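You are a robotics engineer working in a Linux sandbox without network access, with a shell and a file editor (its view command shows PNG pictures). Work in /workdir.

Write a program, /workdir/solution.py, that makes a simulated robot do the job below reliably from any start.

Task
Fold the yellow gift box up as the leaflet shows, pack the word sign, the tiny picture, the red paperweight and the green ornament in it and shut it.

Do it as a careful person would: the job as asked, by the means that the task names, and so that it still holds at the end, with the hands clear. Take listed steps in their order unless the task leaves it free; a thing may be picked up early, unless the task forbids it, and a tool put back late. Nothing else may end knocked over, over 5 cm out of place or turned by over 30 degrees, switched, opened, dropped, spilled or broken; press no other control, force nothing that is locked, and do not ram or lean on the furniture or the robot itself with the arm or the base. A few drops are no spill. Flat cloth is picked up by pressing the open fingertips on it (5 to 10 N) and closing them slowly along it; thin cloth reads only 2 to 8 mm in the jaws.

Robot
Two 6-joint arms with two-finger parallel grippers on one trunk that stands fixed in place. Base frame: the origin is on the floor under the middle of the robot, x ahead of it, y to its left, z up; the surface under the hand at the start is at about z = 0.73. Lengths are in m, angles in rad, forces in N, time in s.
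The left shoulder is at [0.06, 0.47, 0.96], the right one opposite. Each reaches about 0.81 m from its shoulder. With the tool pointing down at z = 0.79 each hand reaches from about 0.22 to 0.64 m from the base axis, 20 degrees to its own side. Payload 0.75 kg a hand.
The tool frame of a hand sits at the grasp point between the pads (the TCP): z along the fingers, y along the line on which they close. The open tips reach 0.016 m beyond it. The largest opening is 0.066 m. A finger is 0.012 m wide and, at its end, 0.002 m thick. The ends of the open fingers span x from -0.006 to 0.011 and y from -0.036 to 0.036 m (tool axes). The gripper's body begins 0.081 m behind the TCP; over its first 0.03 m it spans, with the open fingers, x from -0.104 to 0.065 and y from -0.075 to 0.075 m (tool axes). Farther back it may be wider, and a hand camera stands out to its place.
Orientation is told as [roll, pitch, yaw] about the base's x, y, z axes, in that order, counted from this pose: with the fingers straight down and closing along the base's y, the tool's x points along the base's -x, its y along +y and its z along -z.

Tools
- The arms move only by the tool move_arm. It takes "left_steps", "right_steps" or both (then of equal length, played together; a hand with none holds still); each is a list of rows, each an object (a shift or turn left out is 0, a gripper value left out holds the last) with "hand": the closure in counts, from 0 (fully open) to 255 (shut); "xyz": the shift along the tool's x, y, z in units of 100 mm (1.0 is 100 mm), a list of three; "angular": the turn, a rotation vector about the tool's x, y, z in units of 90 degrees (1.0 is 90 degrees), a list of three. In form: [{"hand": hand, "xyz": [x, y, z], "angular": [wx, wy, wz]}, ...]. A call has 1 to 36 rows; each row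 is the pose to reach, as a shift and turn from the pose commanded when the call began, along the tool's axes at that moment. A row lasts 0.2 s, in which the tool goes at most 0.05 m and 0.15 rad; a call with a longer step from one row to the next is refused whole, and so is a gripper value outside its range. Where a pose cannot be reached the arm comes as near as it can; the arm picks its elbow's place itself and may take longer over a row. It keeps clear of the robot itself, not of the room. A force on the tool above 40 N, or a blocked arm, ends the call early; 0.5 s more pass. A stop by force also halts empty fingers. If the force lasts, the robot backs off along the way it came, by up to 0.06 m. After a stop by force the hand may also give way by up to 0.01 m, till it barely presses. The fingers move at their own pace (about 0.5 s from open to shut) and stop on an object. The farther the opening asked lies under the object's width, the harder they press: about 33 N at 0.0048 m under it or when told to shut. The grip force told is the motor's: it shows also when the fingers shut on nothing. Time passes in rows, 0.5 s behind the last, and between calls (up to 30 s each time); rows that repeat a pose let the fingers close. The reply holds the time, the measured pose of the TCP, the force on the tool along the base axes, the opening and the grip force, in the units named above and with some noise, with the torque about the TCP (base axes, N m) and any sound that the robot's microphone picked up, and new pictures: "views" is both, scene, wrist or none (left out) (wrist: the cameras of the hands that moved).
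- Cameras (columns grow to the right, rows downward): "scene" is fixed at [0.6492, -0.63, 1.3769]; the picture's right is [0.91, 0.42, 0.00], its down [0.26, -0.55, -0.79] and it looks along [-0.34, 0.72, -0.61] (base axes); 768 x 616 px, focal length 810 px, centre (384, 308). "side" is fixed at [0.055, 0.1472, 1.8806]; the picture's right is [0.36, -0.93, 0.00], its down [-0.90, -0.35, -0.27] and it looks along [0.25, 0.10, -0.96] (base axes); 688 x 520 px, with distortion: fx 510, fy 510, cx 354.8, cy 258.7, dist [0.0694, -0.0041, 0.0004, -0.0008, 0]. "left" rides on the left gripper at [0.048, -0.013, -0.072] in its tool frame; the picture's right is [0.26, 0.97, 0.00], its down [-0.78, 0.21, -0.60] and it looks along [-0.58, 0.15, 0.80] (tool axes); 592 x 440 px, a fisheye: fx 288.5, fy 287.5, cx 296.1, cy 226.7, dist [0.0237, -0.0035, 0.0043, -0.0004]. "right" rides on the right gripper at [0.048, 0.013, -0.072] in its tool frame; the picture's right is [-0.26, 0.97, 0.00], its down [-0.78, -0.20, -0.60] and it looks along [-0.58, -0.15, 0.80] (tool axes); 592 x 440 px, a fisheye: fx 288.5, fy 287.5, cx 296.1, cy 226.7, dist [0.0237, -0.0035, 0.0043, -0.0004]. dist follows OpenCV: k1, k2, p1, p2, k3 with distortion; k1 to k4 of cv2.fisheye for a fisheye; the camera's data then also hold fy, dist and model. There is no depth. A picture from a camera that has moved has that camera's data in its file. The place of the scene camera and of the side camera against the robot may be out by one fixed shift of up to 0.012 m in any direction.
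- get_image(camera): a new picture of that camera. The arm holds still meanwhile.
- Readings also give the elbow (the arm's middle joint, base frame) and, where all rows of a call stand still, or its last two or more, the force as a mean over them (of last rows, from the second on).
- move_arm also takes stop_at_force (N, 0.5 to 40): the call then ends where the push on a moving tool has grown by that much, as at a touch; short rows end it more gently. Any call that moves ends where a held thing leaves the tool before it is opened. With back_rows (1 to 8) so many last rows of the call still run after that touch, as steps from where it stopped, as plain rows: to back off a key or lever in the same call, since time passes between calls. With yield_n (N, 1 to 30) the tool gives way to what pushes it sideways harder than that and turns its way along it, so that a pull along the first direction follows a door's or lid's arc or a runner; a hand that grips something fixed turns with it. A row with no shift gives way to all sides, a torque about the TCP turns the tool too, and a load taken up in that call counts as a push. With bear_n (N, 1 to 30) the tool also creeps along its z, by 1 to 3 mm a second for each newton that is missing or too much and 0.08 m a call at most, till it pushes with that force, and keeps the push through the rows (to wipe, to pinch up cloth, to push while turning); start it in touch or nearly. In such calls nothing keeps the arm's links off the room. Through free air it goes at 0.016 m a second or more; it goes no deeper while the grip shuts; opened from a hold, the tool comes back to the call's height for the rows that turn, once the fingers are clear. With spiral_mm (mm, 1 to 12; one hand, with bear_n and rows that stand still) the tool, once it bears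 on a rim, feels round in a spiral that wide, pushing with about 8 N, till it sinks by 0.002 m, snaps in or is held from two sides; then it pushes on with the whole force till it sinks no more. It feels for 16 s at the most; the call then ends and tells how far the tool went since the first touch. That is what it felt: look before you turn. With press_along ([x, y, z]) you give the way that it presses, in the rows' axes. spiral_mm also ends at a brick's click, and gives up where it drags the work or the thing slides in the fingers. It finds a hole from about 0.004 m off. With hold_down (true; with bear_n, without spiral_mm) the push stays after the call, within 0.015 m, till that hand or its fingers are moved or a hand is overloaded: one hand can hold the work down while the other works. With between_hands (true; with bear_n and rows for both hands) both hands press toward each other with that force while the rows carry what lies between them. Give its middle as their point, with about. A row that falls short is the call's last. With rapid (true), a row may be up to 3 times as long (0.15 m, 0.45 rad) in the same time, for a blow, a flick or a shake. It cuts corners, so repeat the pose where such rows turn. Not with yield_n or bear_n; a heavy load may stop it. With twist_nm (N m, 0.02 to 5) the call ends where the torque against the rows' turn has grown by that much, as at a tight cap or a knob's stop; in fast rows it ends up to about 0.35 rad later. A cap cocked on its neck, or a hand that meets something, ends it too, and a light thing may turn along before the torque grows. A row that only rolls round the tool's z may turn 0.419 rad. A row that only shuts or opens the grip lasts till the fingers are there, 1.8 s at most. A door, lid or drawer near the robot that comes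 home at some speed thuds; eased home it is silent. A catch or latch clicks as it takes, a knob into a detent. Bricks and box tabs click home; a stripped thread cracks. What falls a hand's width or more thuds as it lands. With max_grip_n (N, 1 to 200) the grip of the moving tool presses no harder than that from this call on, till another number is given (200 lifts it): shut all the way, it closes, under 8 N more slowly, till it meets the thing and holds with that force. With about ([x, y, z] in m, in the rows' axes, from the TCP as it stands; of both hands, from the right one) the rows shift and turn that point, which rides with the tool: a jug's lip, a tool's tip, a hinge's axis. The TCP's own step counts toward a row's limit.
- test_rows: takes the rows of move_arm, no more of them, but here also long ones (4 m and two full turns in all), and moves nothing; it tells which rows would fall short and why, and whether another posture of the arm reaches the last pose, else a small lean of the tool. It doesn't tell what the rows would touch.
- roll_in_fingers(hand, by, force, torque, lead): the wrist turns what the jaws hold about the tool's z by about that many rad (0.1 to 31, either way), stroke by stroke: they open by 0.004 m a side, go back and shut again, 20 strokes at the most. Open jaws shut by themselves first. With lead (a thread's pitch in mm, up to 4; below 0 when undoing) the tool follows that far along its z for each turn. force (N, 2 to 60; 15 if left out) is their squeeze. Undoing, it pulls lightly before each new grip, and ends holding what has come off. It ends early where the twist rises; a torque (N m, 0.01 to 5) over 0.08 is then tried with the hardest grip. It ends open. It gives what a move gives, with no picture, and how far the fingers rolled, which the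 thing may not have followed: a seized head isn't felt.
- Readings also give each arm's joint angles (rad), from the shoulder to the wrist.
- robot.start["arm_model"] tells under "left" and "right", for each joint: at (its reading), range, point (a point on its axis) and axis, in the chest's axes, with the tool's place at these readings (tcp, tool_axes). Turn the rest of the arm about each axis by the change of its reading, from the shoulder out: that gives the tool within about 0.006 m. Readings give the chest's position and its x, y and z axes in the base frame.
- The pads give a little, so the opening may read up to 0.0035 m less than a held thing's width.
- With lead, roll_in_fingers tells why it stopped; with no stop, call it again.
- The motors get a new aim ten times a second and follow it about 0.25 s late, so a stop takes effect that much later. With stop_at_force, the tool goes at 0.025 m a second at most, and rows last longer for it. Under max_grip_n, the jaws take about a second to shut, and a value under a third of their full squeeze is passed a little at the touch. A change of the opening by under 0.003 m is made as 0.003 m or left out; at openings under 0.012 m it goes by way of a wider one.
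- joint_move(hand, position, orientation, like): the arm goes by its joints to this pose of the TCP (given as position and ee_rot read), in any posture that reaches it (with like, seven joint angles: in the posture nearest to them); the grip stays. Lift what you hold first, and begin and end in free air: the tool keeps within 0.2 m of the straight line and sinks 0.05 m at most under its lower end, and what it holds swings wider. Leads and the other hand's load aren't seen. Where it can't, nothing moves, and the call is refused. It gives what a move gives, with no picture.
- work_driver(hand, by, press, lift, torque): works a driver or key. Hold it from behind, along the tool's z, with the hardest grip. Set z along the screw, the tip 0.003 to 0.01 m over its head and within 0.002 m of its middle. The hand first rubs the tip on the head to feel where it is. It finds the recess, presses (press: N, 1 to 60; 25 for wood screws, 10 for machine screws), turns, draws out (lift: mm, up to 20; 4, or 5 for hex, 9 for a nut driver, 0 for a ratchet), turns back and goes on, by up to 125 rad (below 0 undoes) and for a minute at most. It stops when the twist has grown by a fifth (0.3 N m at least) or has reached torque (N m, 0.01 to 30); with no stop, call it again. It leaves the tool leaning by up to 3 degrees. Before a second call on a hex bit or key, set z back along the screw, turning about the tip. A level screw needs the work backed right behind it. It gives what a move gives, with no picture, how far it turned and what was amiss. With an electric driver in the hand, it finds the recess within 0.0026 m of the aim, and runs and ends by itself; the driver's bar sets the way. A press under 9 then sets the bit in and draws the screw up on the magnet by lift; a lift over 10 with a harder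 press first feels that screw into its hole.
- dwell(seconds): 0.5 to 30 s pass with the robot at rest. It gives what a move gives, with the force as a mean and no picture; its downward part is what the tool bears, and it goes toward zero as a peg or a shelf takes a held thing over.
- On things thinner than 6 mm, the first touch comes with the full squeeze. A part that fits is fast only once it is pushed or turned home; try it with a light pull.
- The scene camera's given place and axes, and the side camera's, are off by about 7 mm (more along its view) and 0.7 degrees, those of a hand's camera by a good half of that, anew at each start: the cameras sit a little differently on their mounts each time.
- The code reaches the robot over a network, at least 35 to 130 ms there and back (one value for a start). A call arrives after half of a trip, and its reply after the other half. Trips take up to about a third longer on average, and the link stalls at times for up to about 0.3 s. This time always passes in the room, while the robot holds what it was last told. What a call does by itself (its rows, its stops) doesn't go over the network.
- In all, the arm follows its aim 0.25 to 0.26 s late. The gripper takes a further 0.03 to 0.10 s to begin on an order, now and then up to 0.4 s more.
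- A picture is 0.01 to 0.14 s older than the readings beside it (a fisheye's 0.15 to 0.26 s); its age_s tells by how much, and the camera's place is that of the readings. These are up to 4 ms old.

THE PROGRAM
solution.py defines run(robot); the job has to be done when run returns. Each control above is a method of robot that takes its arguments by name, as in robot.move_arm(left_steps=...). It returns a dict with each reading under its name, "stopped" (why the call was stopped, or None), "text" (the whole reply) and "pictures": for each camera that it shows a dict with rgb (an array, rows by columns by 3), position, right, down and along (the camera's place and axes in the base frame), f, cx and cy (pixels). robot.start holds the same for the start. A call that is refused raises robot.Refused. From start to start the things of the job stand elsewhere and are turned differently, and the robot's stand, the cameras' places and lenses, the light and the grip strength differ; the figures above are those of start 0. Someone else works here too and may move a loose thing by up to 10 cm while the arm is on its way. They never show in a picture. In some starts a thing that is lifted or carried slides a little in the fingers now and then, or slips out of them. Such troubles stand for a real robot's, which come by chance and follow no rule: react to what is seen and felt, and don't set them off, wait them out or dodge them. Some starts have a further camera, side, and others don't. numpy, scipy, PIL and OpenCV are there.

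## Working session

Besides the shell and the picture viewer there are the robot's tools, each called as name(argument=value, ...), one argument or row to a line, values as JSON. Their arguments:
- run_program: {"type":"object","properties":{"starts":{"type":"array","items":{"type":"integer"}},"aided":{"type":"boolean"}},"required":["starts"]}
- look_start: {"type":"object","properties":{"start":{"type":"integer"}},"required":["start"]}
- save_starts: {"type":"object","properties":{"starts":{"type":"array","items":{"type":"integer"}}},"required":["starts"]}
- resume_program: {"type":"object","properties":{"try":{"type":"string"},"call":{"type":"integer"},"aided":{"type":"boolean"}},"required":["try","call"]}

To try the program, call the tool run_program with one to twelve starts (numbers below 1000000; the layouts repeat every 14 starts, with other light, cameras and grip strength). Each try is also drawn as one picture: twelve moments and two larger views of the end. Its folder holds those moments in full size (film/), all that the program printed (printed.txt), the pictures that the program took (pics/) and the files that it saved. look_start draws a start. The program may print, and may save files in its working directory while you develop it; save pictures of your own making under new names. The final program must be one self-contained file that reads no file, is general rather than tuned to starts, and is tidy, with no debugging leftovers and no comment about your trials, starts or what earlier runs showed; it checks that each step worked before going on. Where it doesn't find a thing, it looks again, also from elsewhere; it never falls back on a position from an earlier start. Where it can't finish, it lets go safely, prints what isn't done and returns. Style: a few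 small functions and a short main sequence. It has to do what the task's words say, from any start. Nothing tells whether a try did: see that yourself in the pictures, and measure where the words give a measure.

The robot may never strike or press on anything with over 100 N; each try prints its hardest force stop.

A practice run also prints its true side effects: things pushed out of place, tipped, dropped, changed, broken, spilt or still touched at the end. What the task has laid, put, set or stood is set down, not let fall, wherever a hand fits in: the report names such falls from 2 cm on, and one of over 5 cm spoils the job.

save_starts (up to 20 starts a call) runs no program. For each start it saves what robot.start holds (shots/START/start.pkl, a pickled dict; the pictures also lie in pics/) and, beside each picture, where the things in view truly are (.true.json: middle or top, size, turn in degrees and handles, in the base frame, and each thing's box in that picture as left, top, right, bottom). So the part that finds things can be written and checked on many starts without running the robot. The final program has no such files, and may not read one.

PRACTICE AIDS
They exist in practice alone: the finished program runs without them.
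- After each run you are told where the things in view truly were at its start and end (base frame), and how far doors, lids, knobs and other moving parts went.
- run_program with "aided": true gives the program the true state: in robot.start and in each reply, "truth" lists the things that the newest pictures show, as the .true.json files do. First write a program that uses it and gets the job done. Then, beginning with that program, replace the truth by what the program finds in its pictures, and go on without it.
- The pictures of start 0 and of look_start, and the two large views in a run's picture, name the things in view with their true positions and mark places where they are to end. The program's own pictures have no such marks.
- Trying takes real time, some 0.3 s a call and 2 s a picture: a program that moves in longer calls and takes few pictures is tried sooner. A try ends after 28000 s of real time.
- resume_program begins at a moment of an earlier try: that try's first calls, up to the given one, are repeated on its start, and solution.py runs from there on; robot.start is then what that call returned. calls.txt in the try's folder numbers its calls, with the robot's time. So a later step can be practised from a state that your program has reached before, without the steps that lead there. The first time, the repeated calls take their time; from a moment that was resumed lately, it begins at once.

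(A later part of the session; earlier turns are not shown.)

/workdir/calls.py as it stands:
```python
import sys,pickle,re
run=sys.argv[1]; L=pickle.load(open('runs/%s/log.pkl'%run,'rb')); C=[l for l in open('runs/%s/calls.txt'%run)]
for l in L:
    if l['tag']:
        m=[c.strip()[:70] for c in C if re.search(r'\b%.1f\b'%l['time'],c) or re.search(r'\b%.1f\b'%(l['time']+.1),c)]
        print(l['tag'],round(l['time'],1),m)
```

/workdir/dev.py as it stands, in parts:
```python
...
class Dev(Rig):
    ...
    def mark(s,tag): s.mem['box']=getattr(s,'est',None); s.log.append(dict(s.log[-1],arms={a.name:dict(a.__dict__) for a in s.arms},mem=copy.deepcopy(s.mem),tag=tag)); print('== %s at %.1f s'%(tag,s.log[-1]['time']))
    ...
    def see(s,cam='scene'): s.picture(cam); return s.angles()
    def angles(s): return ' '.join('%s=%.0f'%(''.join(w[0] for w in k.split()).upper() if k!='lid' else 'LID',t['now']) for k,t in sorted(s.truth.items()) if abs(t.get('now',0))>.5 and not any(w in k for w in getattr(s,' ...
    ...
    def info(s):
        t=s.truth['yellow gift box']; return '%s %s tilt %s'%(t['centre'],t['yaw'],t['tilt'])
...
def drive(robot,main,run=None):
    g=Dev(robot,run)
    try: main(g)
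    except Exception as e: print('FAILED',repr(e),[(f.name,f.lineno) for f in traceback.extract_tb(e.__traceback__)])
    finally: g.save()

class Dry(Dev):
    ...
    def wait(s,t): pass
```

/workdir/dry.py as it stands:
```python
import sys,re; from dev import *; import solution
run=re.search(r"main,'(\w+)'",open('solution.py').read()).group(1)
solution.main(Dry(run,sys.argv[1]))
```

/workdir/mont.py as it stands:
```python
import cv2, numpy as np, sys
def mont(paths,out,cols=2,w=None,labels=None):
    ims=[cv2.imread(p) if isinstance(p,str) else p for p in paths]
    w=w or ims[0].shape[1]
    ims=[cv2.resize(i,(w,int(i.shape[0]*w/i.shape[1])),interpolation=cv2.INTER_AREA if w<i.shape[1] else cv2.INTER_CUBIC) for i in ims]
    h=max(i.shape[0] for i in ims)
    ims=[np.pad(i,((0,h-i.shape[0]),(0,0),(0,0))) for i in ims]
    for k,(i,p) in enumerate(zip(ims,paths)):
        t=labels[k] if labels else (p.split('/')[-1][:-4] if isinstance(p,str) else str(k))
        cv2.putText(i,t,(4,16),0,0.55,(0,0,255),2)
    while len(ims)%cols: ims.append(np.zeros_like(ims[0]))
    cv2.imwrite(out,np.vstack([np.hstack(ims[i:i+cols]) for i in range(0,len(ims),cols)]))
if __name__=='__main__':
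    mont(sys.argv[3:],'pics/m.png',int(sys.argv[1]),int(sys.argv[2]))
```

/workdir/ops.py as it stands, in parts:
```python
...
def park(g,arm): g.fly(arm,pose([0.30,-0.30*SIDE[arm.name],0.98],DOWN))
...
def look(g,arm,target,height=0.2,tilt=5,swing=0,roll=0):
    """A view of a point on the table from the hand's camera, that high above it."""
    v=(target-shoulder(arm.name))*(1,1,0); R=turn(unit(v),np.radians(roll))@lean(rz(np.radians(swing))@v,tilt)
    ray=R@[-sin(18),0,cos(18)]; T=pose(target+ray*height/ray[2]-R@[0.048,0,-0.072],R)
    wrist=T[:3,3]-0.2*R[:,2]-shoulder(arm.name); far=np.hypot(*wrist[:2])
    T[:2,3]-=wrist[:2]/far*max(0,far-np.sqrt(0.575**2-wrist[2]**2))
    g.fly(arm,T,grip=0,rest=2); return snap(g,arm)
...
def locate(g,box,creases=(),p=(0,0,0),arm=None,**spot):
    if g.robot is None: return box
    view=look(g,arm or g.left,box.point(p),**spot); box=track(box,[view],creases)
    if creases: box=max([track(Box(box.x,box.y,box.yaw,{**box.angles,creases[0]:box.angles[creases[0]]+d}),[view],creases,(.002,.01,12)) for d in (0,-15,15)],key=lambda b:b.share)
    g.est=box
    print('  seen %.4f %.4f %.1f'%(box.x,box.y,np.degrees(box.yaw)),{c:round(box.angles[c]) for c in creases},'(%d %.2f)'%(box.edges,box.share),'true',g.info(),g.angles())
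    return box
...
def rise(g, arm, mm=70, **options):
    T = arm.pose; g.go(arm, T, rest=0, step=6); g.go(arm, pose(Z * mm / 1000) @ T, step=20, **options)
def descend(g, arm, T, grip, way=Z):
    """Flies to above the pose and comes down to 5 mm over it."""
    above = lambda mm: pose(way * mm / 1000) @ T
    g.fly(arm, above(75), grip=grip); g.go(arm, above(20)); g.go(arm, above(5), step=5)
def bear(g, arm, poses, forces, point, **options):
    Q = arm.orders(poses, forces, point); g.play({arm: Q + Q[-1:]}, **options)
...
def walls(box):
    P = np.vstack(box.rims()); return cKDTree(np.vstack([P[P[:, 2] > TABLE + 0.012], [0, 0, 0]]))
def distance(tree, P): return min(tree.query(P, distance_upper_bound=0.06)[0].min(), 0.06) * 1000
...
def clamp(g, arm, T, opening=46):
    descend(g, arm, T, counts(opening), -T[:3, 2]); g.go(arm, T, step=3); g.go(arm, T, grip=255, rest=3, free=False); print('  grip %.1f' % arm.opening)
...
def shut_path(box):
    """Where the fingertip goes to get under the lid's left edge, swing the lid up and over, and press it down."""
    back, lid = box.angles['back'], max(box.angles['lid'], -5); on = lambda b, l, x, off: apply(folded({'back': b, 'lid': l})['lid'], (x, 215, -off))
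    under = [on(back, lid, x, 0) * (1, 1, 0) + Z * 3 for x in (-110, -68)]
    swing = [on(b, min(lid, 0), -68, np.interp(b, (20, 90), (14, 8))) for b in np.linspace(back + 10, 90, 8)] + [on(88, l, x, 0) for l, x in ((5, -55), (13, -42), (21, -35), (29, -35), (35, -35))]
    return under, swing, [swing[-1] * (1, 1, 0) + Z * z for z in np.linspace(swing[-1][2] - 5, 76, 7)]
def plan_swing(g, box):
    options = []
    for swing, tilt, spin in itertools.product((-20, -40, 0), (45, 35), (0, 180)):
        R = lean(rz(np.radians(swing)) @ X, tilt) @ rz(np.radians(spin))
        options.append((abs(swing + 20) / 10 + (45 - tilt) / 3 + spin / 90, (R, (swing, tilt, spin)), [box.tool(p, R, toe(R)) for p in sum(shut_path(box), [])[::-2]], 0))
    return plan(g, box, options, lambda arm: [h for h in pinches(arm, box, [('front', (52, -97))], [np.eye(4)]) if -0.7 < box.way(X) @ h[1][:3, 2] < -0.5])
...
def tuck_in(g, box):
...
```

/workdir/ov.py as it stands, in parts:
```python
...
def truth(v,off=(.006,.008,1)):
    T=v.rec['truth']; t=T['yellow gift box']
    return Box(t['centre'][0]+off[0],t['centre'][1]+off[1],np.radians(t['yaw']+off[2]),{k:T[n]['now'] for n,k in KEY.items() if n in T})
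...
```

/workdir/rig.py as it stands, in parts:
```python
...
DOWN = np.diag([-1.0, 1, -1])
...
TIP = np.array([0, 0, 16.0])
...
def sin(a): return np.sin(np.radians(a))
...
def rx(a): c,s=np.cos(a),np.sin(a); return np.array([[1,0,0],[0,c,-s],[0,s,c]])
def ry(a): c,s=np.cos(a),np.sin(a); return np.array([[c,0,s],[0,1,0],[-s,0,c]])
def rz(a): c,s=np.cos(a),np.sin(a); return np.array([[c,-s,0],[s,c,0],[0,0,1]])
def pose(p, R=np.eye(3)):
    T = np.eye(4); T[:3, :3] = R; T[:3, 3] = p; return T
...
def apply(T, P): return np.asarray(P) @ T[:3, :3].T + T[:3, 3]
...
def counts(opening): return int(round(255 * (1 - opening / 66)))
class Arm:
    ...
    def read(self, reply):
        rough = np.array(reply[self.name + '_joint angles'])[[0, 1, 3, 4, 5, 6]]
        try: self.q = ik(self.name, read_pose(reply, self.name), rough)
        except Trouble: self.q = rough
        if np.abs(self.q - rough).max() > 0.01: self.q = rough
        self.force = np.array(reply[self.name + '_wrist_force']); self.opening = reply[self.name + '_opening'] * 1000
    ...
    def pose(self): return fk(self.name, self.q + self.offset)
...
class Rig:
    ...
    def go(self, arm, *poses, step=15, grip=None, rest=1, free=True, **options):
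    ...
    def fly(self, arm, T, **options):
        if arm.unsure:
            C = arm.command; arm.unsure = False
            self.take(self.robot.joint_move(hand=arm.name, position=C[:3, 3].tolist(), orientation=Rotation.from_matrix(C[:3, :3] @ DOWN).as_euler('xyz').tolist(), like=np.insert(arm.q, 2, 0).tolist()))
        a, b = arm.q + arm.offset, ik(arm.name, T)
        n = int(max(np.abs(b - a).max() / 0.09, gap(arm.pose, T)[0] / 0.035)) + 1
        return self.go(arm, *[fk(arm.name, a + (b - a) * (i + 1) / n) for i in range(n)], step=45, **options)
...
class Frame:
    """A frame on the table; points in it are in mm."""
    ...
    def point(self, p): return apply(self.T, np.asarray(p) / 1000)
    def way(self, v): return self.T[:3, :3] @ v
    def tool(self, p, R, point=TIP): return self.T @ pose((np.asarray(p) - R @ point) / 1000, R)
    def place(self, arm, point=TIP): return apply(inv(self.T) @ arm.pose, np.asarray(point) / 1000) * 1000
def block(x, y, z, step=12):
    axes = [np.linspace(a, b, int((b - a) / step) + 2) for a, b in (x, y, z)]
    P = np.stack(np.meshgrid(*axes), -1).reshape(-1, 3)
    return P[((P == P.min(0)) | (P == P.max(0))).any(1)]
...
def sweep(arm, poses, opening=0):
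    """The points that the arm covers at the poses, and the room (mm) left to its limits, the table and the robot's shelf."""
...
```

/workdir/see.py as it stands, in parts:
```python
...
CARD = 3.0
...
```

View /workdir/pics/m.png

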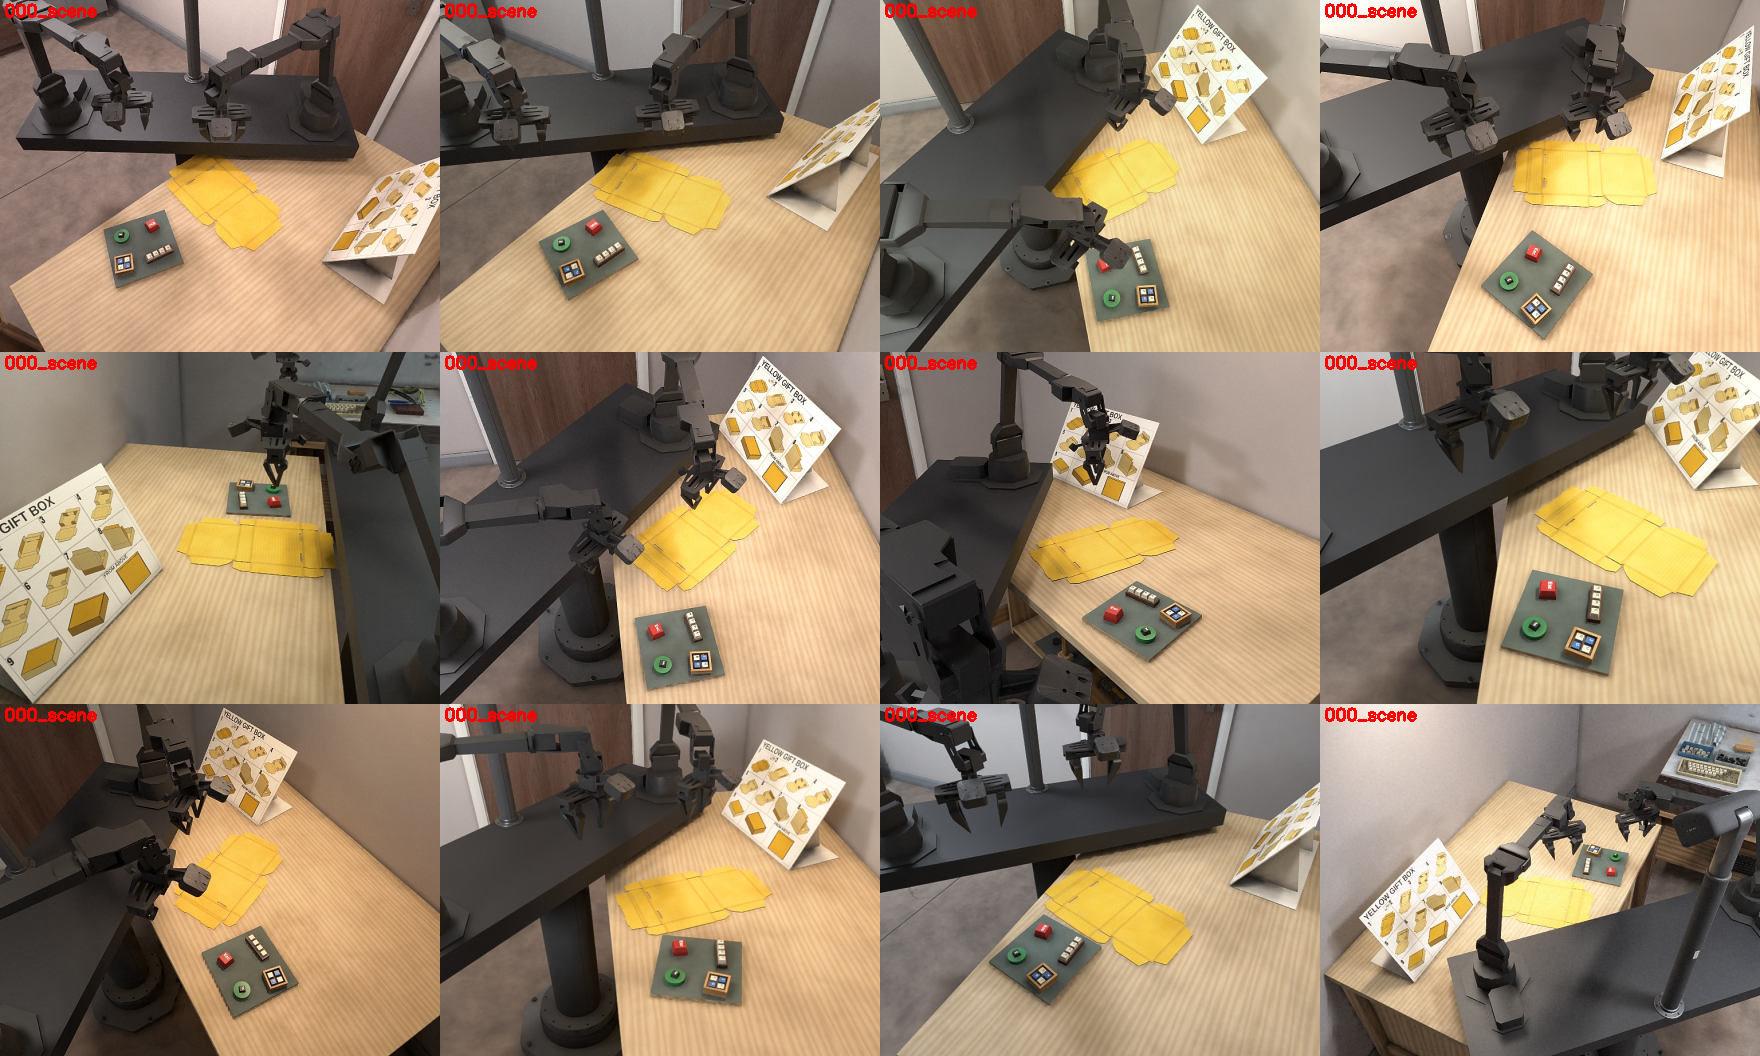

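```bash
cd /workdir
cat > pack.py <<'E'
from ops import *
BOARD = 9
ITEMS = {'tiny picture': ((52, 52, 19), (-45, 22)), 'red paperweight': ((36, 36, 24), (54, 20)), 'green ornament': ((46, 46, 22), (9, 22)), 'word sign': ((84, 26, 22), (0, -29))}
def solid(name, place, floor):
    l, w, h = ITEMS[name][0]; return place.point(block((-l / 2, l / 2), (-w / 2, w / 2), (floor, floor + h), 5))
def grip_pose(place, floor, spin, pitch, roll, opening):
    R = rz(np.radians(spin)) @ rx(np.radians(roll)) @ ry(np.radians(pitch)) @ DOWN
    return place.tool((0, 0, floor + 3 + opening / 2 * abs(sin(roll)) + 6 * abs(sin(pitch))), R, TIP - Z * 5 * (pitch != 0)) if 0 else place.tool((0, 0, floor + 8 + max(0, opening / 2 * abs(sin(roll)) - 2)), R, TIP - Z * 5)
def room_for(arm, T, opening, tree):
    P, room = sweep(arm, [T, pose(Z * 0.07) @ T], opening)
    return room if room < 0 else min(room, 20, 3 * distance(tree, P))
def plan_pack(g, box, name, place, others, packed):
    (l, w, h), slot = ITEMS[name]; arm = g.right; best = (0,); spins = range(0, 360, 180 if l > w else 45 if 'ornament' in name else 90)
    goal = Frame(*box.point((*slot, 0))[:2], box.yaw); there = cKDTree(np.vstack([walls(box).data] + packed)); here = cKDTree(np.vstack([[0, 0, 0]] + others))
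    for pitch in (0, 10, -10, 20, -20, 30, -30):
        picks = [(room_for(arm, T, min(66, w + 24), here) - abs(roll) / 2, T, spin, roll) for spin in spins for roll in (0, 8, -8, 16, -16, 23, -23, 30, -30) for T in [grip_pose(place, BOARD, spin, pitch, roll, w + 20)]]
        puts = [(room_for(arm, T, w + 7, there) - abs(roll) / 2, T, spin, roll) for spin in spins for roll in (0, 6, -6, 12, -12) for T in [grip_pose(goal, CARD, spin, pitch, roll, w + 7)]]
        a, b = (max(c, key=lambda c: c[0]) for c in (picks, puts)); score = min(a[0], b[0]) + (a[0] + b[0]) / 10 - abs(pitch) / 8
        if score > best[0]: best = (score, a[1], b[1], (pitch, a[0], a[2:], b[0], b[2:]))
    print('  plan', name, best[0], best[-1]); return best[1], best[2], goal
def true_item(g, name):
    t = g.truth[name]; return Frame(t['centre'][0] + 0.004, t['centre'][1] + 0.006, np.radians(t['yaw'] + 1.5))
def pack(g, box):
    arm = g.right; packed = []; todo = list(ITEMS)
    for name in ITEMS:
        todo.remove(name); place = true_item(g, name); w = ITEMS[name][0][1]
        if g.robot: look(g, arm, place.point((0, 0, 20)), height=0.17, tilt=25)
        A, B, goal = plan_pack(g, box, name, place, [solid(n, true_item(g, n), BOARD) for n in todo], packed)
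        descend(g, arm, A, counts(min(66, w + 24))); g.go(arm, A, step=3); g.go(arm, A, grip=255, rest=3, free=False); print('  grip %.1f' % arm.opening)
        g.go(arm, pose(Z * 0.09) @ A, views='wrist'); g.fly(arm, pose(Z * 0.085) @ B, views='wrist'); g.go(arm, pose(Z * 0.02) @ B); g.go(arm, pose(Z * 0.001) @ B, step=5); held = arm.opening
        g.go(arm, B, grip=counts(held + 8), rest=2, free=False); rise(g, arm, 80, views='wrist'); packed.append(solid(name, goal, CARD))
        t = g.truth[name]; print('  ', held, (apply(inv(box.T), np.add(t['centre'], (.004, .006, 0))) * 1000).round(), t['yaw'], t['tilt'], g.info())
    park(g, arm)
E
cat > solution.py <<'E'
import sys; sys.path.insert(0,'/workdir')
from dev import *; from pack import *
def run(robot): drive(robot,main,'058_start1')
def main(g):
    g.hide=['front','top','inner','ear','side']; box=g.est
    box=locate(g,box,['back','lid'],(0,60,30),height=.22); park(g,g.left); pack(g,box); g.mark('packed')
E
time python3 dry.py station | grep -E 'plan|!!|Trouble|Error'
```

```text
  plan tiny picture 13.998034753602678 (20, 20.0, (270, 0), np.float64(13.180031594184253), (0, 12))
  plan red paperweight 17.4 (0, 20.0, (0, 0), 14.0, (0, 12))
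  plan green ornament 17.4 (0, 20.0, (0, 0), 14.0, (0, 12))
  plan word sign 9.911397969587824 (0, 8.5, (0, 23), np.float64(8.237634517807113), (0, 0))
real	0m1.981s
user	0m1.963s
sys	0m0.097s
```

resume_program(
  try="runs/058_start1",
  call=575,
  aided=true,
)

```text
start 1: the program ran to its end; ended at 1693 s after 62 calls; force stops 0; side effects: red paperweight was let fall 3 cm into its place; picture: runs/063_start1/film.png
truly, at the start (base frame, m): yellow gift box middle [0.292, 0.093, 0.731], turned -47.0 degrees; word sign middle [0.559, -0.056, 0.75], turned -60.0 degrees; yellow gift box inside top [0.293, 0.094, 0.733], turned -47.0 degrees; tiny picture middle [0.596, -0.151, 0.748], turned -74.0 degrees; red paperweight middle [0.466, -0.092, 0.751], turned -52.0 degrees; green ornament middle [0.504, -0.179, 0.75], turned -86.0 degrees; yellow gift box back wall middle [0.358, 0.154, 0.731], turned to -0.0 degrees (shut 90.0, open 0.0); yellow gift box right back ear middle [0.429, 0.076, 0.731], turned to 0.0 degrees (shut 90.0, open 0.0); yellow gift box right side middle [0.363, 0.015, 0.731], turned to 0.0 degrees (shut 90.0, open 0.0); yellow gift box left back ear middle [0.287, 0.231, 0.731], turned to 0.0 degrees (shut 90.0, open 0.0); yellow gift box lid middle [0.421, 0.211, 0.731], turned to -0.0 degrees (shut 90.0, open 0.0); yellow gift box left side middle [0.221, 0.17, 0.731], turned to 0.0 degrees (shut 90.0, open 0.0); yellow gift box right front ear middle [0.296, -0.046, 0.731], turned to 0.0 degrees (shut 90.0, open 0.0); yellow gift box front wall middle [0.225, 0.032, 0.731], turned to -0.0 degrees (shut 90.0, open 0.0); yellow gift box right lid wing middle [0.488, 0.143, 0.731], turned to 0.0 degrees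 (shut 90.0, open 0.0); yellow gift box left lid wing middle [0.358, 0.283, 0.731], turned to 0.0 degrees (shut 90.0, open 0.0)
truly, at the end (base frame, m): yellow gift box middle [0.312, 0.072, 0.731], turned -43.0 degrees; word sign middle [0.291, 0.052, 0.744], turned -42.0 degrees; yellow gift box inside top [0.313, 0.073, 0.733], turned -43.0 degrees; tiny picture middle [0.287, 0.124, 0.742], turned 46.0 degrees; red paperweight middle [0.455, -0.092, 0.751], turned -61.0 degrees; green ornament middle [0.329, 0.086, 0.744], turned -45.0 degrees; yellow gift box left lid wing middle [0.374, 0.256, 0.755], turned to 94.7 degrees (shut 90.0, open 0.0); yellow gift box left back ear middle [0.311, 0.164, 0.751], turned to 91.4 degrees (shut 90.0, open 0.0); yellow gift box left side middle [0.249, 0.131, 0.751], turned to 89.1 degrees (shut 90.0, open 0.0); yellow gift box lid flap middle [0.478, 0.25, 0.76], turned to 72.7 degrees (shut 90.0, open 0.0); yellow gift box lid middle [0.431, 0.2, 0.74], turned to -2.6 degrees (shut 90.0, open 0.0); yellow gift box back wall middle [0.373, 0.138, 0.734], turned to 6.6 degrees (shut 90.0, open 0.0); yellow gift box right lid wing middle [0.489, 0.148, 0.755], turned to 103.1 degrees (shut 90.0, open 0.0); yellow gift box left front ear middle [0.221, 0.065, 0.751], turned to 89.5 degrees (shut 90.0, open 0.0); yellow gift box right back ear middle [0.402, 0.077, 0.75], turned to 94.6 degrees (shut 90.0, open 0.0); yellow gift box wall top middle [0.265, 0.023, 0.771], turned to 86.7 degrees (shut 90.0, open 0.0)
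truly, parts that move: yellow gift box back wall turns from 90 (shut) to 0 (open) degrees: -0 at the start, -0 to 6.6 on the way, 6.6 at the end; yellow gift box right back ear turns from 90 (shut) to 0 (open) degrees: 0 at the start, 0 to 94.6 on the way, 94.6 at the end; yellow gift box right side turns from 90 (shut) to 0 (open) degrees: 0 at the start, 0 to 91.8 on the way, 91.7 at the end; yellow gift box left back ear turns from 90 (shut) to 0 (open) degrees: 0 at the start, 0 to 91.4 on the way, 91.4 at the end; yellow gift box lid turns from 90 (shut) to 0 (open) degrees: -0 at the start, -2.6 to -0 on the way, -2.6 at the end; yellow gift box left side turns from 90 (shut) to 0 (open) degrees: 0 at the start, 0 to 89.1 on the way, 89.1 at the end; yellow gift box right front ear turns from 90 (shut) to 0 (open) degrees: 0 at the start, 0 to 89.5 on the way, 89.5 at the end; yellow gift box front wall turns from 90 (shut) to 0 (open) degrees: -0 at the start, -0 to 89.2 on the way, 89.2 at the end
restored 592 1541.9 1541.9 station
  seen 0.3165 0.0786 -42.2 {'back': 7, 'lid': -2} (944 0.82) true [0.312, 0.073, 0.731] -43.0 tilt 0 BW=6 LLW=95 LID=-3 LF=73 RLW=103
  plan tiny picture 14.617064421517831 (20, 20.0, (270, 0), np.float64(13.742785837743483), (0, 12))
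  grip 51.0
   51.0 [-53.  21.  12.] 46.0 0 [0.312, 0.072, 0.731] -43.0 tilt 0
  plan red paperweight 17.4 (0, 20.0, (0, 0), 14.0, (0, 12))
  grip 34.5
   >> 1611s stopped in row 5 (right hand): the held thing left the tool; the commanded pose is now the measured one
   0.0 [216. -26.  21.] -61.0 0 [0.312, 0.072, 0.731] -43.0 tilt 0
  plan green ornament 17.4 (0, 20.0, (0, 0), 14.0, (0, 12))
  grip 44.4
   44.4 [ 3. 21. 14.] -45.0 0 [0.312, 0.072, 0.731] -43.0 tilt 0
  plan word sign 9.911397969587787 (0, 8.5, (0, 23), np.float64(8.237634517807079), (0, 0))
  grip 16.8
   16.8 [ -2. -30.  14.] -42.0 0 [0.312, 0.072, 0.731] -43.0 tilt 0
== packed at 1693.0 s
```

```bash
cd /workdir && ls runs/063_start1/pics/*.png | wc -l; python3 mont.py 4 460 $(ls runs/063_start1/pics/*right.png)
```

```text
19
```

View /workdir/pics/m.png

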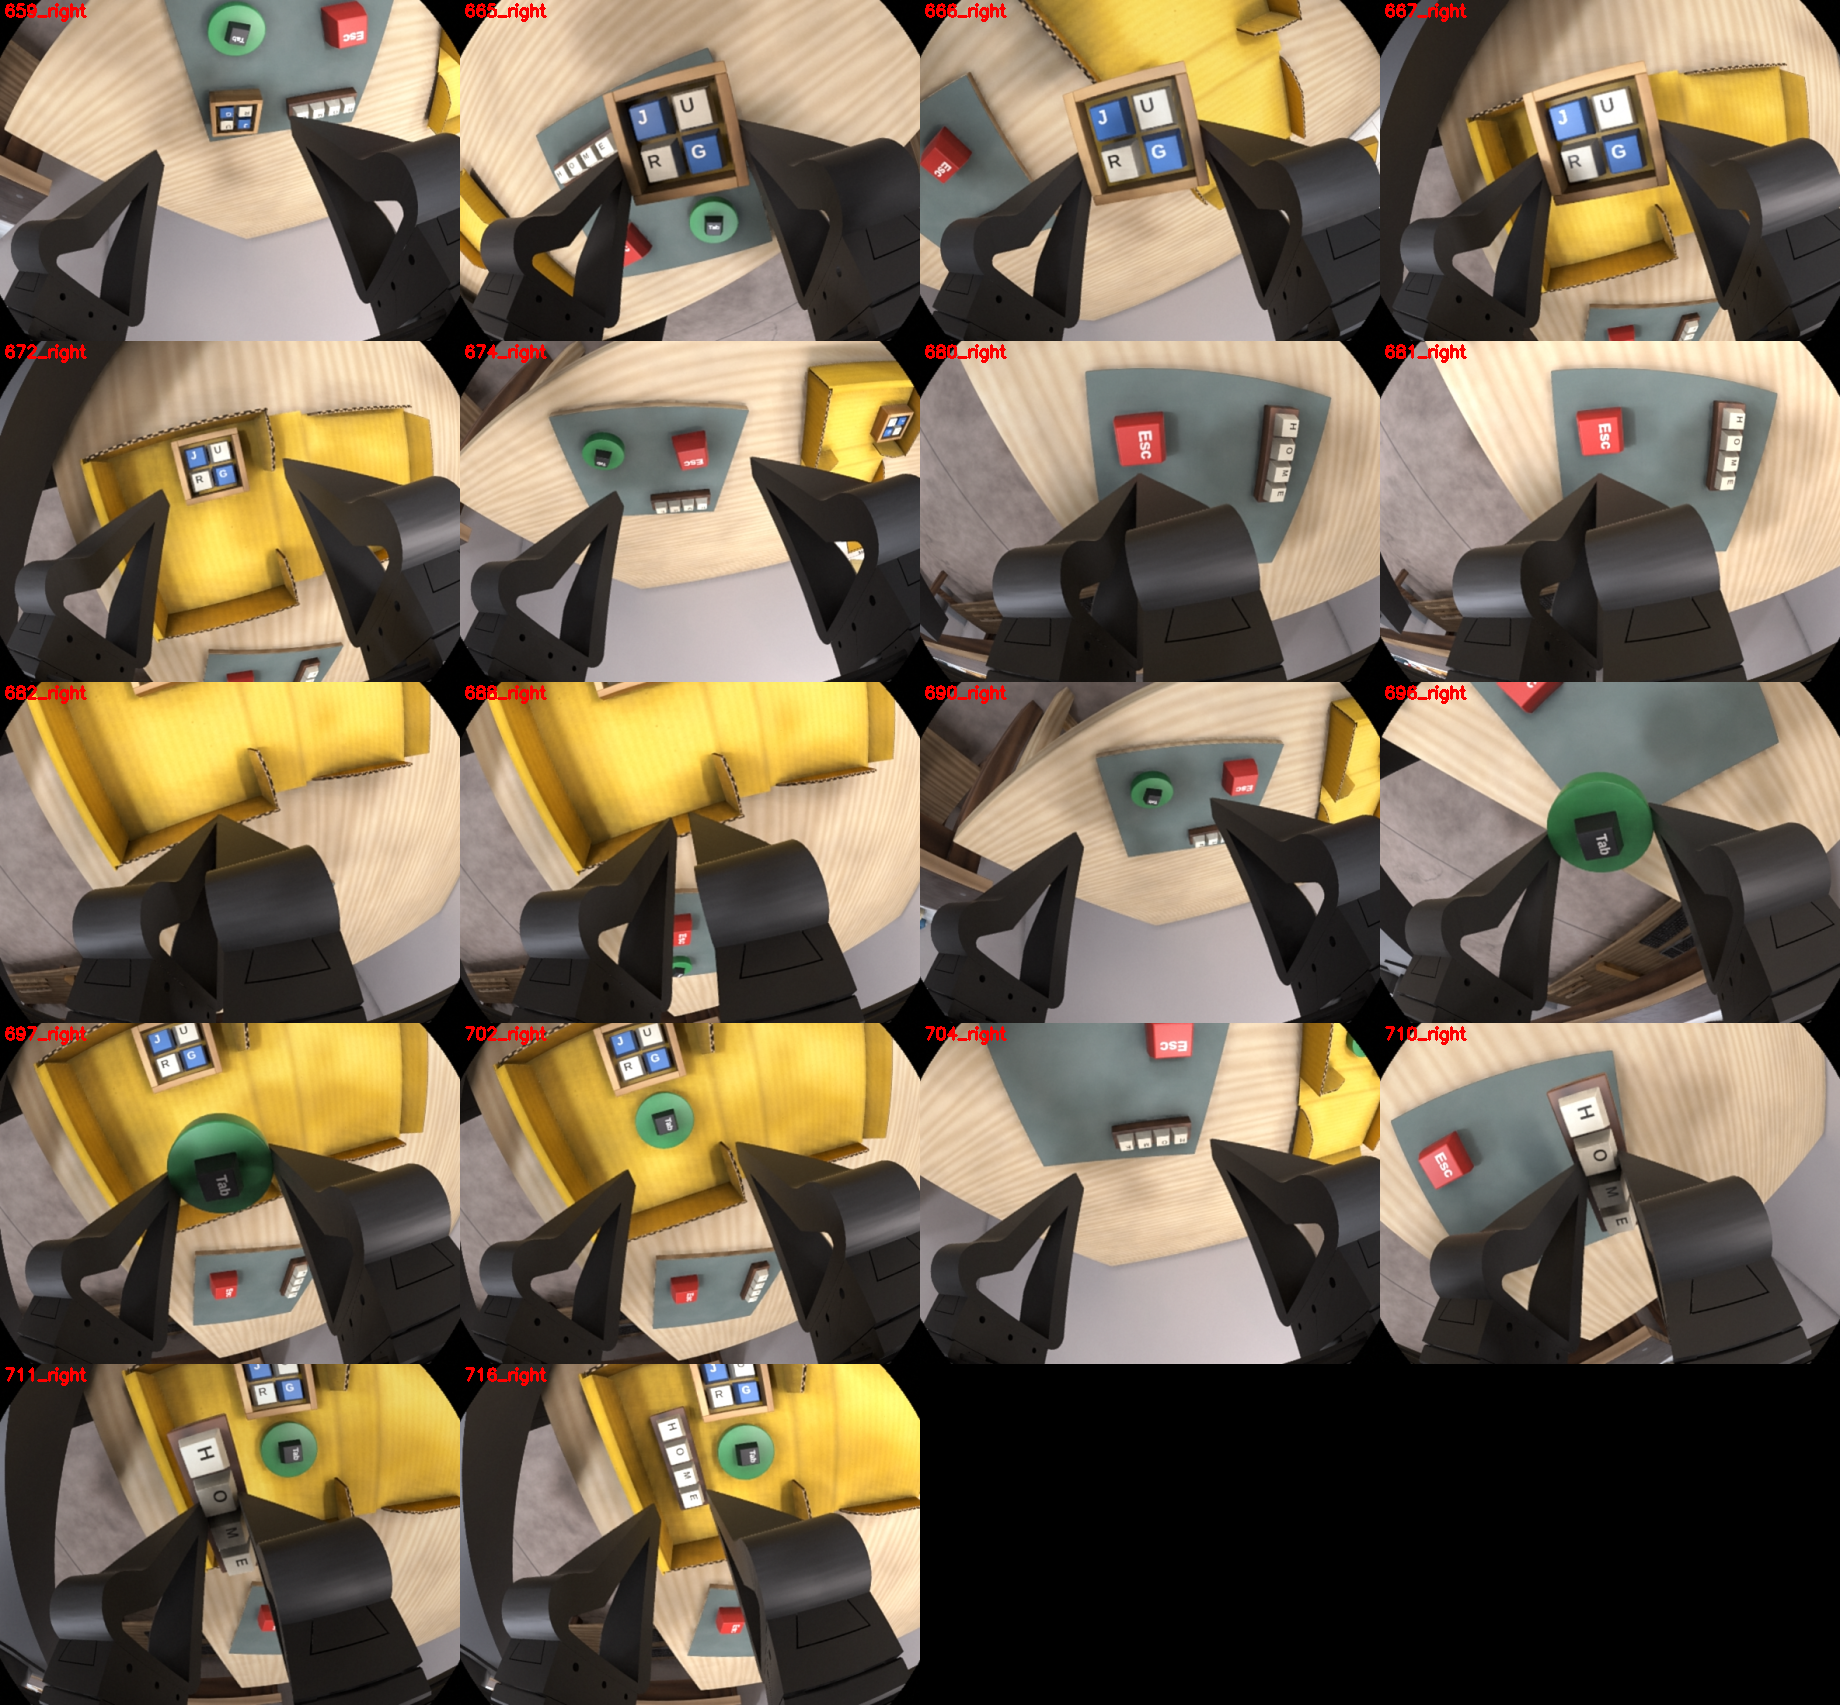

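```bash
cd /workdir && python3 calls.py 063_start1; python3 - <<'E'
s=open('pack.py').read()
s=s.replace("def pack(g, box):\n    arm = g.right; packed = []; todo = list(ITEMS)\n    for name in ITEMS:","def pack(g, box, names=ITEMS):\n    arm = g.right; packed = []; todo = list(names)\n    for name in names:")
s+='''
def swing_lid2(g, box):
    arm, (R, _), other, T, _ = plan_swing(g, box)
    park(g, arm); clamp(g, other, T); bear(g, other, [T] * 3, [-Z * f for f in (4, 8, 12)], TIP)
    box = locate(g, box, ['back', 'lid'], (0, 120, 30), height=.22)
    under, swing, down = ([box.tool(p, R, toe(R)) for p in part] for part in shut_path(box))
    descend(g, arm, under[0], 255); g.go(arm, *under, step=6, free=False); g.go(arm, *swing[:8], free=False, rest=0)
    g.go(arm, *swing[8:], step=8, free=False); g.wait(10); print(g.see(), g.info())
    g.go(other, T, step=3, free=False); g.go(other, T, grip=counts(20), rest=3, free=False); print(g.see(), g.info()); g.go(other, T @ pose(-Z * 0.02), pose(box.way(X * 0.06 + Z * 0.03)) @ T @ pose(-Z * 0.04)); print(g.see(), g.info())
    g.go(arm, *down, step=8, free=False); print(g.see(), g.info()); box.angles.update(back=89, lid=62); return box
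'''
open('pack.py','w').write(s)
E
cat > solution.py <<'E'
import sys; sys.path.insert(0,'/workdir')
from dev import *; from pack import *
def run(robot): drive(robot,main,'063_start1')
def main(g):
    g.hide=['front','top','inner','ear','side']; box=g.est
    pack(g,box,['red paperweight']); g.mark('packed4'); box=swing_lid2(g,box); g.est=box; g.mark('swung'); tuck_in(g,box)
E
time python3 dry.py packed | grep -E 'plan|!!|Trouble|Error'
```

```text
surveyed 81.4 ['27 81.4 s move_arm']
dragged 99.3 ['35 99.3 s move_arm', '36 99.4 s get_image']
side 213.4 ['78 213.4 s move_arm', '79 213.5 s get_image']
carried 238.2 ['89 238.2 s move_arm', '90 238.2 s get_image']
sides 362.7 ['125 362.7 s move_arm', '126 362.8 s get_image']
ears 689.9 ['251 689.9 s move_arm', '252 690.0 s get_image']
latched 824.6 ['313 824.6 s move_arm']
ears2 940.6 ['353 940.6 s move_arm']
moved 977.8 ['368 977.8 s move_arm']
ears3 1040.8 ['391 1040.8 s move_arm']
lid 1120.8 ['418 1120.8 s move_arm']
wings 1261.1 ['474 1261.1 s move_arm', '475 1261.2 s get_image']
wings 1346.2 ['504 1346.2 s move_arm', '505 1346.3 s get_image']
flaps 1417.2 ['534 1417.2 s move_arm']
mashed 1522.1 ['566 1522.1 s move_arm']
station 1541.9 ['575 1541.9 s move_arm']
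packed 1693.0 ['637 1693.0 s move_arm']
  plan red paperweight 17.4 (0, 20.0, (0, 0), 14.0, (0, 12))
  plan 24 left (-40, 45, 0) hold ('front', (52, -97), 0, 1, 35)
  plan 23 right (35, 6, 20) hold (45, 30, 0)
  plan 23 right (35, 6, 20) hold (45, 30, 0)
real	0m1.318s
user	0m1.455s
sys	0m0.058s
```

resume_program(
  try="runs/063_start1",
  call=637,
  aided=true,
)

```text
start 1: the program ran to its end; ended at 1887 s after 79 calls; force stops 0; side effects: gift weight was dropped, not set down; red paperweight was let fall 11 cm into its place; picture: runs/064_start1/film.png
truly, at the start (base frame, m): yellow gift box middle [0.292, 0.093, 0.731], turned -47.0 degrees; word sign middle [0.559, -0.056, 0.75], turned -60.0 degrees; yellow gift box inside top [0.293, 0.094, 0.733], turned -47.0 degrees; tiny picture middle [0.596, -0.151, 0.748], turned -74.0 degrees; red paperweight middle [0.466, -0.092, 0.751], turned -52.0 degrees; green ornament middle [0.504, -0.179, 0.75], turned -86.0 degrees; yellow gift box back wall middle [0.358, 0.154, 0.731], turned to -0.0 degrees (shut 90.0, open 0.0); yellow gift box right back ear middle [0.429, 0.076, 0.731], turned to 0.0 degrees (shut 90.0, open 0.0); yellow gift box right side middle [0.363, 0.015, 0.731], turned to 0.0 degrees (shut 90.0, open 0.0); yellow gift box left back ear middle [0.287, 0.231, 0.731], turned to 0.0 degrees (shut 90.0, open 0.0); yellow gift box lid middle [0.421, 0.211, 0.731], turned to -0.0 degrees (shut 90.0, open 0.0); yellow gift box left side middle [0.221, 0.17, 0.731], turned to 0.0 degrees (shut 90.0, open 0.0); yellow gift box right front ear middle [0.296, -0.046, 0.731], turned to 0.0 degrees (shut 90.0, open 0.0); yellow gift box front wall middle [0.225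, 0.032, 0.731], turned to -0.0 degrees (shut 90.0, open 0.0); yellow gift box right lid wing middle [0.488, 0.143, 0.731], turned to 0.0 degrees (shut 90.0, open 0.0); yellow gift box left lid wing middle [0.358, 0.283, 0.731], turned to 0.0 degrees (shut 90.0, open 0.0)
truly, at the end (base frame, m): yellow gift box middle [0.31, 0.067, 0.731], turned -48.0 degrees; word sign middle [0.559, -0.056, 0.75], turned -60.0 degrees; yellow gift box inside top [0.312, 0.069, 0.733], turned -48.0 degrees; tiny picture middle [0.29, 0.121, 0.742], turned 42.0 degrees; red paperweight middle [0.369, 0.042, 0.745], turned -48.0 degrees; green ornament middle [0.504, -0.179, 0.75], turned -86.0 degrees; yellow gift box wall top middle [0.26, 0.022, 0.771], turned to 86.7 degrees (shut 90.0, open 0.0); yellow gift box right side middle [0.367, 0.004, 0.751], turned to 91.7 degrees (shut 90.0, open 0.0); yellow gift box inner wall middle [0.263, 0.025, 0.752], turned to 92.2 degrees (shut 90.0, open 0.0); yellow gift box front wall middle [0.258, 0.02, 0.751], turned to 89.2 degrees (shut 90.0, open 0.0); yellow gift box right back ear middle [0.401, 0.064, 0.75], turned to 94.6 degrees (shut 90.0, open 0.0); yellow gift box left front ear middle [0.219, 0.068, 0.751], turned to 89.5 degrees (shut 90.0, open 0.0); yellow gift box back wall middle [0.377, 0.127, 0.737], turned to 15.0 degrees (shut 90.0, open 0.0); yellow gift box left side middle [0.253, 0.131, 0.751], turned to 89.1 degrees (shut 90.0, open 0.0); yellow gift box left back ear middle [0.318, 0.159, 0.751], turned to 91.4 degrees (shut 90.0, open 0.0); yellow gift box left lid wing middle [0.385, 0.241, 0.771], turned to 94.7 degrees (shut 90.0, open 0.0)
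truly, parts that move: yellow gift box back wall turns from 90 (shut) to 0 (open) degrees: -0 at the start, -0 to 15.9 on the way, 15 at the end; yellow gift box right back ear turns from 90 (shut) to 0 (open) degrees: 0 at the start, 0 to 94.6 on the way, 94.6 at the end; yellow gift box right side turns from 90 (shut) to 0 (open) degrees: 0 at the start, 0 to 91.8 on the way, 91.7 at the end; yellow gift box left back ear turns from 90 (shut) to 0 (open) degrees: 0 at the start, 0 to 91.4 on the way, 91.4 at the end; yellow gift box lid turns from 90 (shut) to 0 (open) degrees: -0 at the start, -3.3 to -0 on the way, -2 at the end; yellow gift box left side turns from 90 (shut) to 0 (open) degrees: 0 at the start, 0 to 89.1 on the way, 89.1 at the end; yellow gift box right front ear turns from 90 (shut) to 0 (open) degrees: 0 at the start, 0 to 0 on the way, 0 at the end; yellow gift box front wall turns from 90 (shut) to 0 (open) degrees: -0 at the start, -0 to 89.2 on the way, 89.2 at the end
restored 655 1693.0 1693.5 packed
  plan red paperweight 17.4 (0, 20.0, (0, 0), 14.0, (0, 12))
  grip 0.0
   0.0 [57. 27. 15.] -42.0 0 [0.312, 0.073, 0.731] -43.0 tilt 0
== packed4 at 1733.3 s
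  plan 24 left (-40, 45, 0) hold ('front', (52, -97), 0, 1, 35)
  grip 0.0
  seen 0.3173 0.0791 -41.4 {'back': 5, 'lid': 0} (967 0.79) true [0.312, 0.073, 0.731] -43.0 tilt 0 BW=7 LLW=95 LID=-3 LF=73 RLW=103
BW=16 LLW=95 LID=-3 LF=73 RLW=103 [0.312, 0.068, 0.731] -48.0 tilt 0
BW=15 LLW=95 LID=-3 LF=73 RLW=103 [0.31, 0.067, 0.731] -48.0 tilt 0
BW=15 LLW=95 LID=-3 LF=73 RLW=103 [0.31, 0.067, 0.731] -48.0 tilt 0
BW=15 LLW=95 LID=-3 LF=73 RLW=103 [0.31, 0.067, 0.731] -48.0 tilt 0
== swung at 1799.9 s
  plan 23 right (35, 6, 20) hold (45, 30, 0)
seen 0.3150831682798789 0.07559403200033334 -47.22093477898591 88.02841177393947 0.7701426257052292 [0.31, 0.067, 0.731] -48.0 tilt 0 BW=15 LLW=95 LID=-3 LF=73 RLW=103
  plan 23 right (35, 6, 20) hold (45, 30, 0)
on BW=15 LLW=95 LID=-3 LF=73 RLW=103 [0.31, 0.067, 0.731] -48.0 tilt 0 [ 37. -80.  98.] [-36.  16.  78.]
backed BW=15 LLW=95 LID=-2 LF=73 RLW=103 [0.31, 0.067, 0.731] -48.0 tilt 0 [ 37. -82.  96.] [35. 81. 26.]
pushed BW=15 LLW=95 LID=-2 LF=73 RLW=103 [0.31, 0.067, 0.731] -48.0 tilt 0 [ 50. -40.  92.] [33. 41. 26.]
in BW=15 LLW=95 LID=-2 LF=73 RLW=103 [0.31, 0.067, 0.731] -48.0 tilt 0 [ 46. -57.  65.] [32. 60. 26.]
let go BW=15 LLW=95 LID=-2 LF=73 RLW=103 [0.31, 0.067, 0.731] -48.0 tilt 0 [ 38. -66.  94.] [-175.  143.  235.]
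pressed BW=15 LLW=95 LID=-2 LF=73 RLW=103 [0.31, 0.067, 0.731] -48.0 tilt 0 [ 43. -45.  56.] [-176.  143.  235.]
off BW=15 LLW=95 LID=-2 LF=73 RLW=103 [0.31, 0.067, 0.731] -48.0 tilt 0 [ 45. -43. 159.] [-176.  143.  235.]
later BW=15 LLW=95 LID=-2 LF=73 RLW=103 [0.31, 0.067, 0.731] -48.0 tilt 0 [ 44. -40. 168.] [-177.  143.  236.]
```

```bash
cd /workdir; python3 - <<'E'
s=open('pack.py').read()
s=s.replace("""    for name in names:
        todo.remove(name); place""","""    while todo:
        name = todo.pop(0); place""")
s=s.replace("""        g.go(arm, pose(Z * 0.09) @ A, views='wrist'); g.fly""","""        g.go(arm, pose(Z * 0.09) @ A, views='wrist', rest=3)
        if g.robot and arm.opening < 8: todo.insert(0, name); continue
        g.fly""")
open('pack.py','w').write(s)
E
cat > solution.py <<'E'
import sys; sys.path.insert(0,'/workdir')
from dev import *; from pack import *
def run(robot): drive(robot,main,'058_start1')
def main(g):
    g.hide=['front','top','inner','ear','side']; box=g.est
    box=locate(g,box,['back','lid'],(0,60,30),height=.22); park(g,g.left); pack(g,box); g.mark('packed'); box=swing_lid2(g,box); g.est=box; g.mark('swung'); tuck_in(g,box)
E
time python3 dry.py station | grep -E 'plan|!!|Trouble|Error'
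```

```text
  plan tiny picture 13.998034753602678 (20, 20.0, (270, 0), np.float64(13.180031594184253), (0, 12))
  plan red paperweight 17.4 (0, 20.0, (0, 0), 14.0, (0, 12))
  plan green ornament 17.4 (0, 20.0, (0, 0), 14.0, (0, 12))
  plan word sign 9.911397969587824 (0, 8.5, (0, 23), np.float64(8.237634517807113), (0, 0))
  plan 24 left (-40, 45, 0) hold ('front', (52, -97), 0, 1, 35)
  plan 23 right (35, 6, 20) hold (45, 30, 0)
  plan 23 right (35, 6, 20) hold (45, 30, 0)
real	0m2.599s
user	0m2.561s
sys	0m0.084s
```

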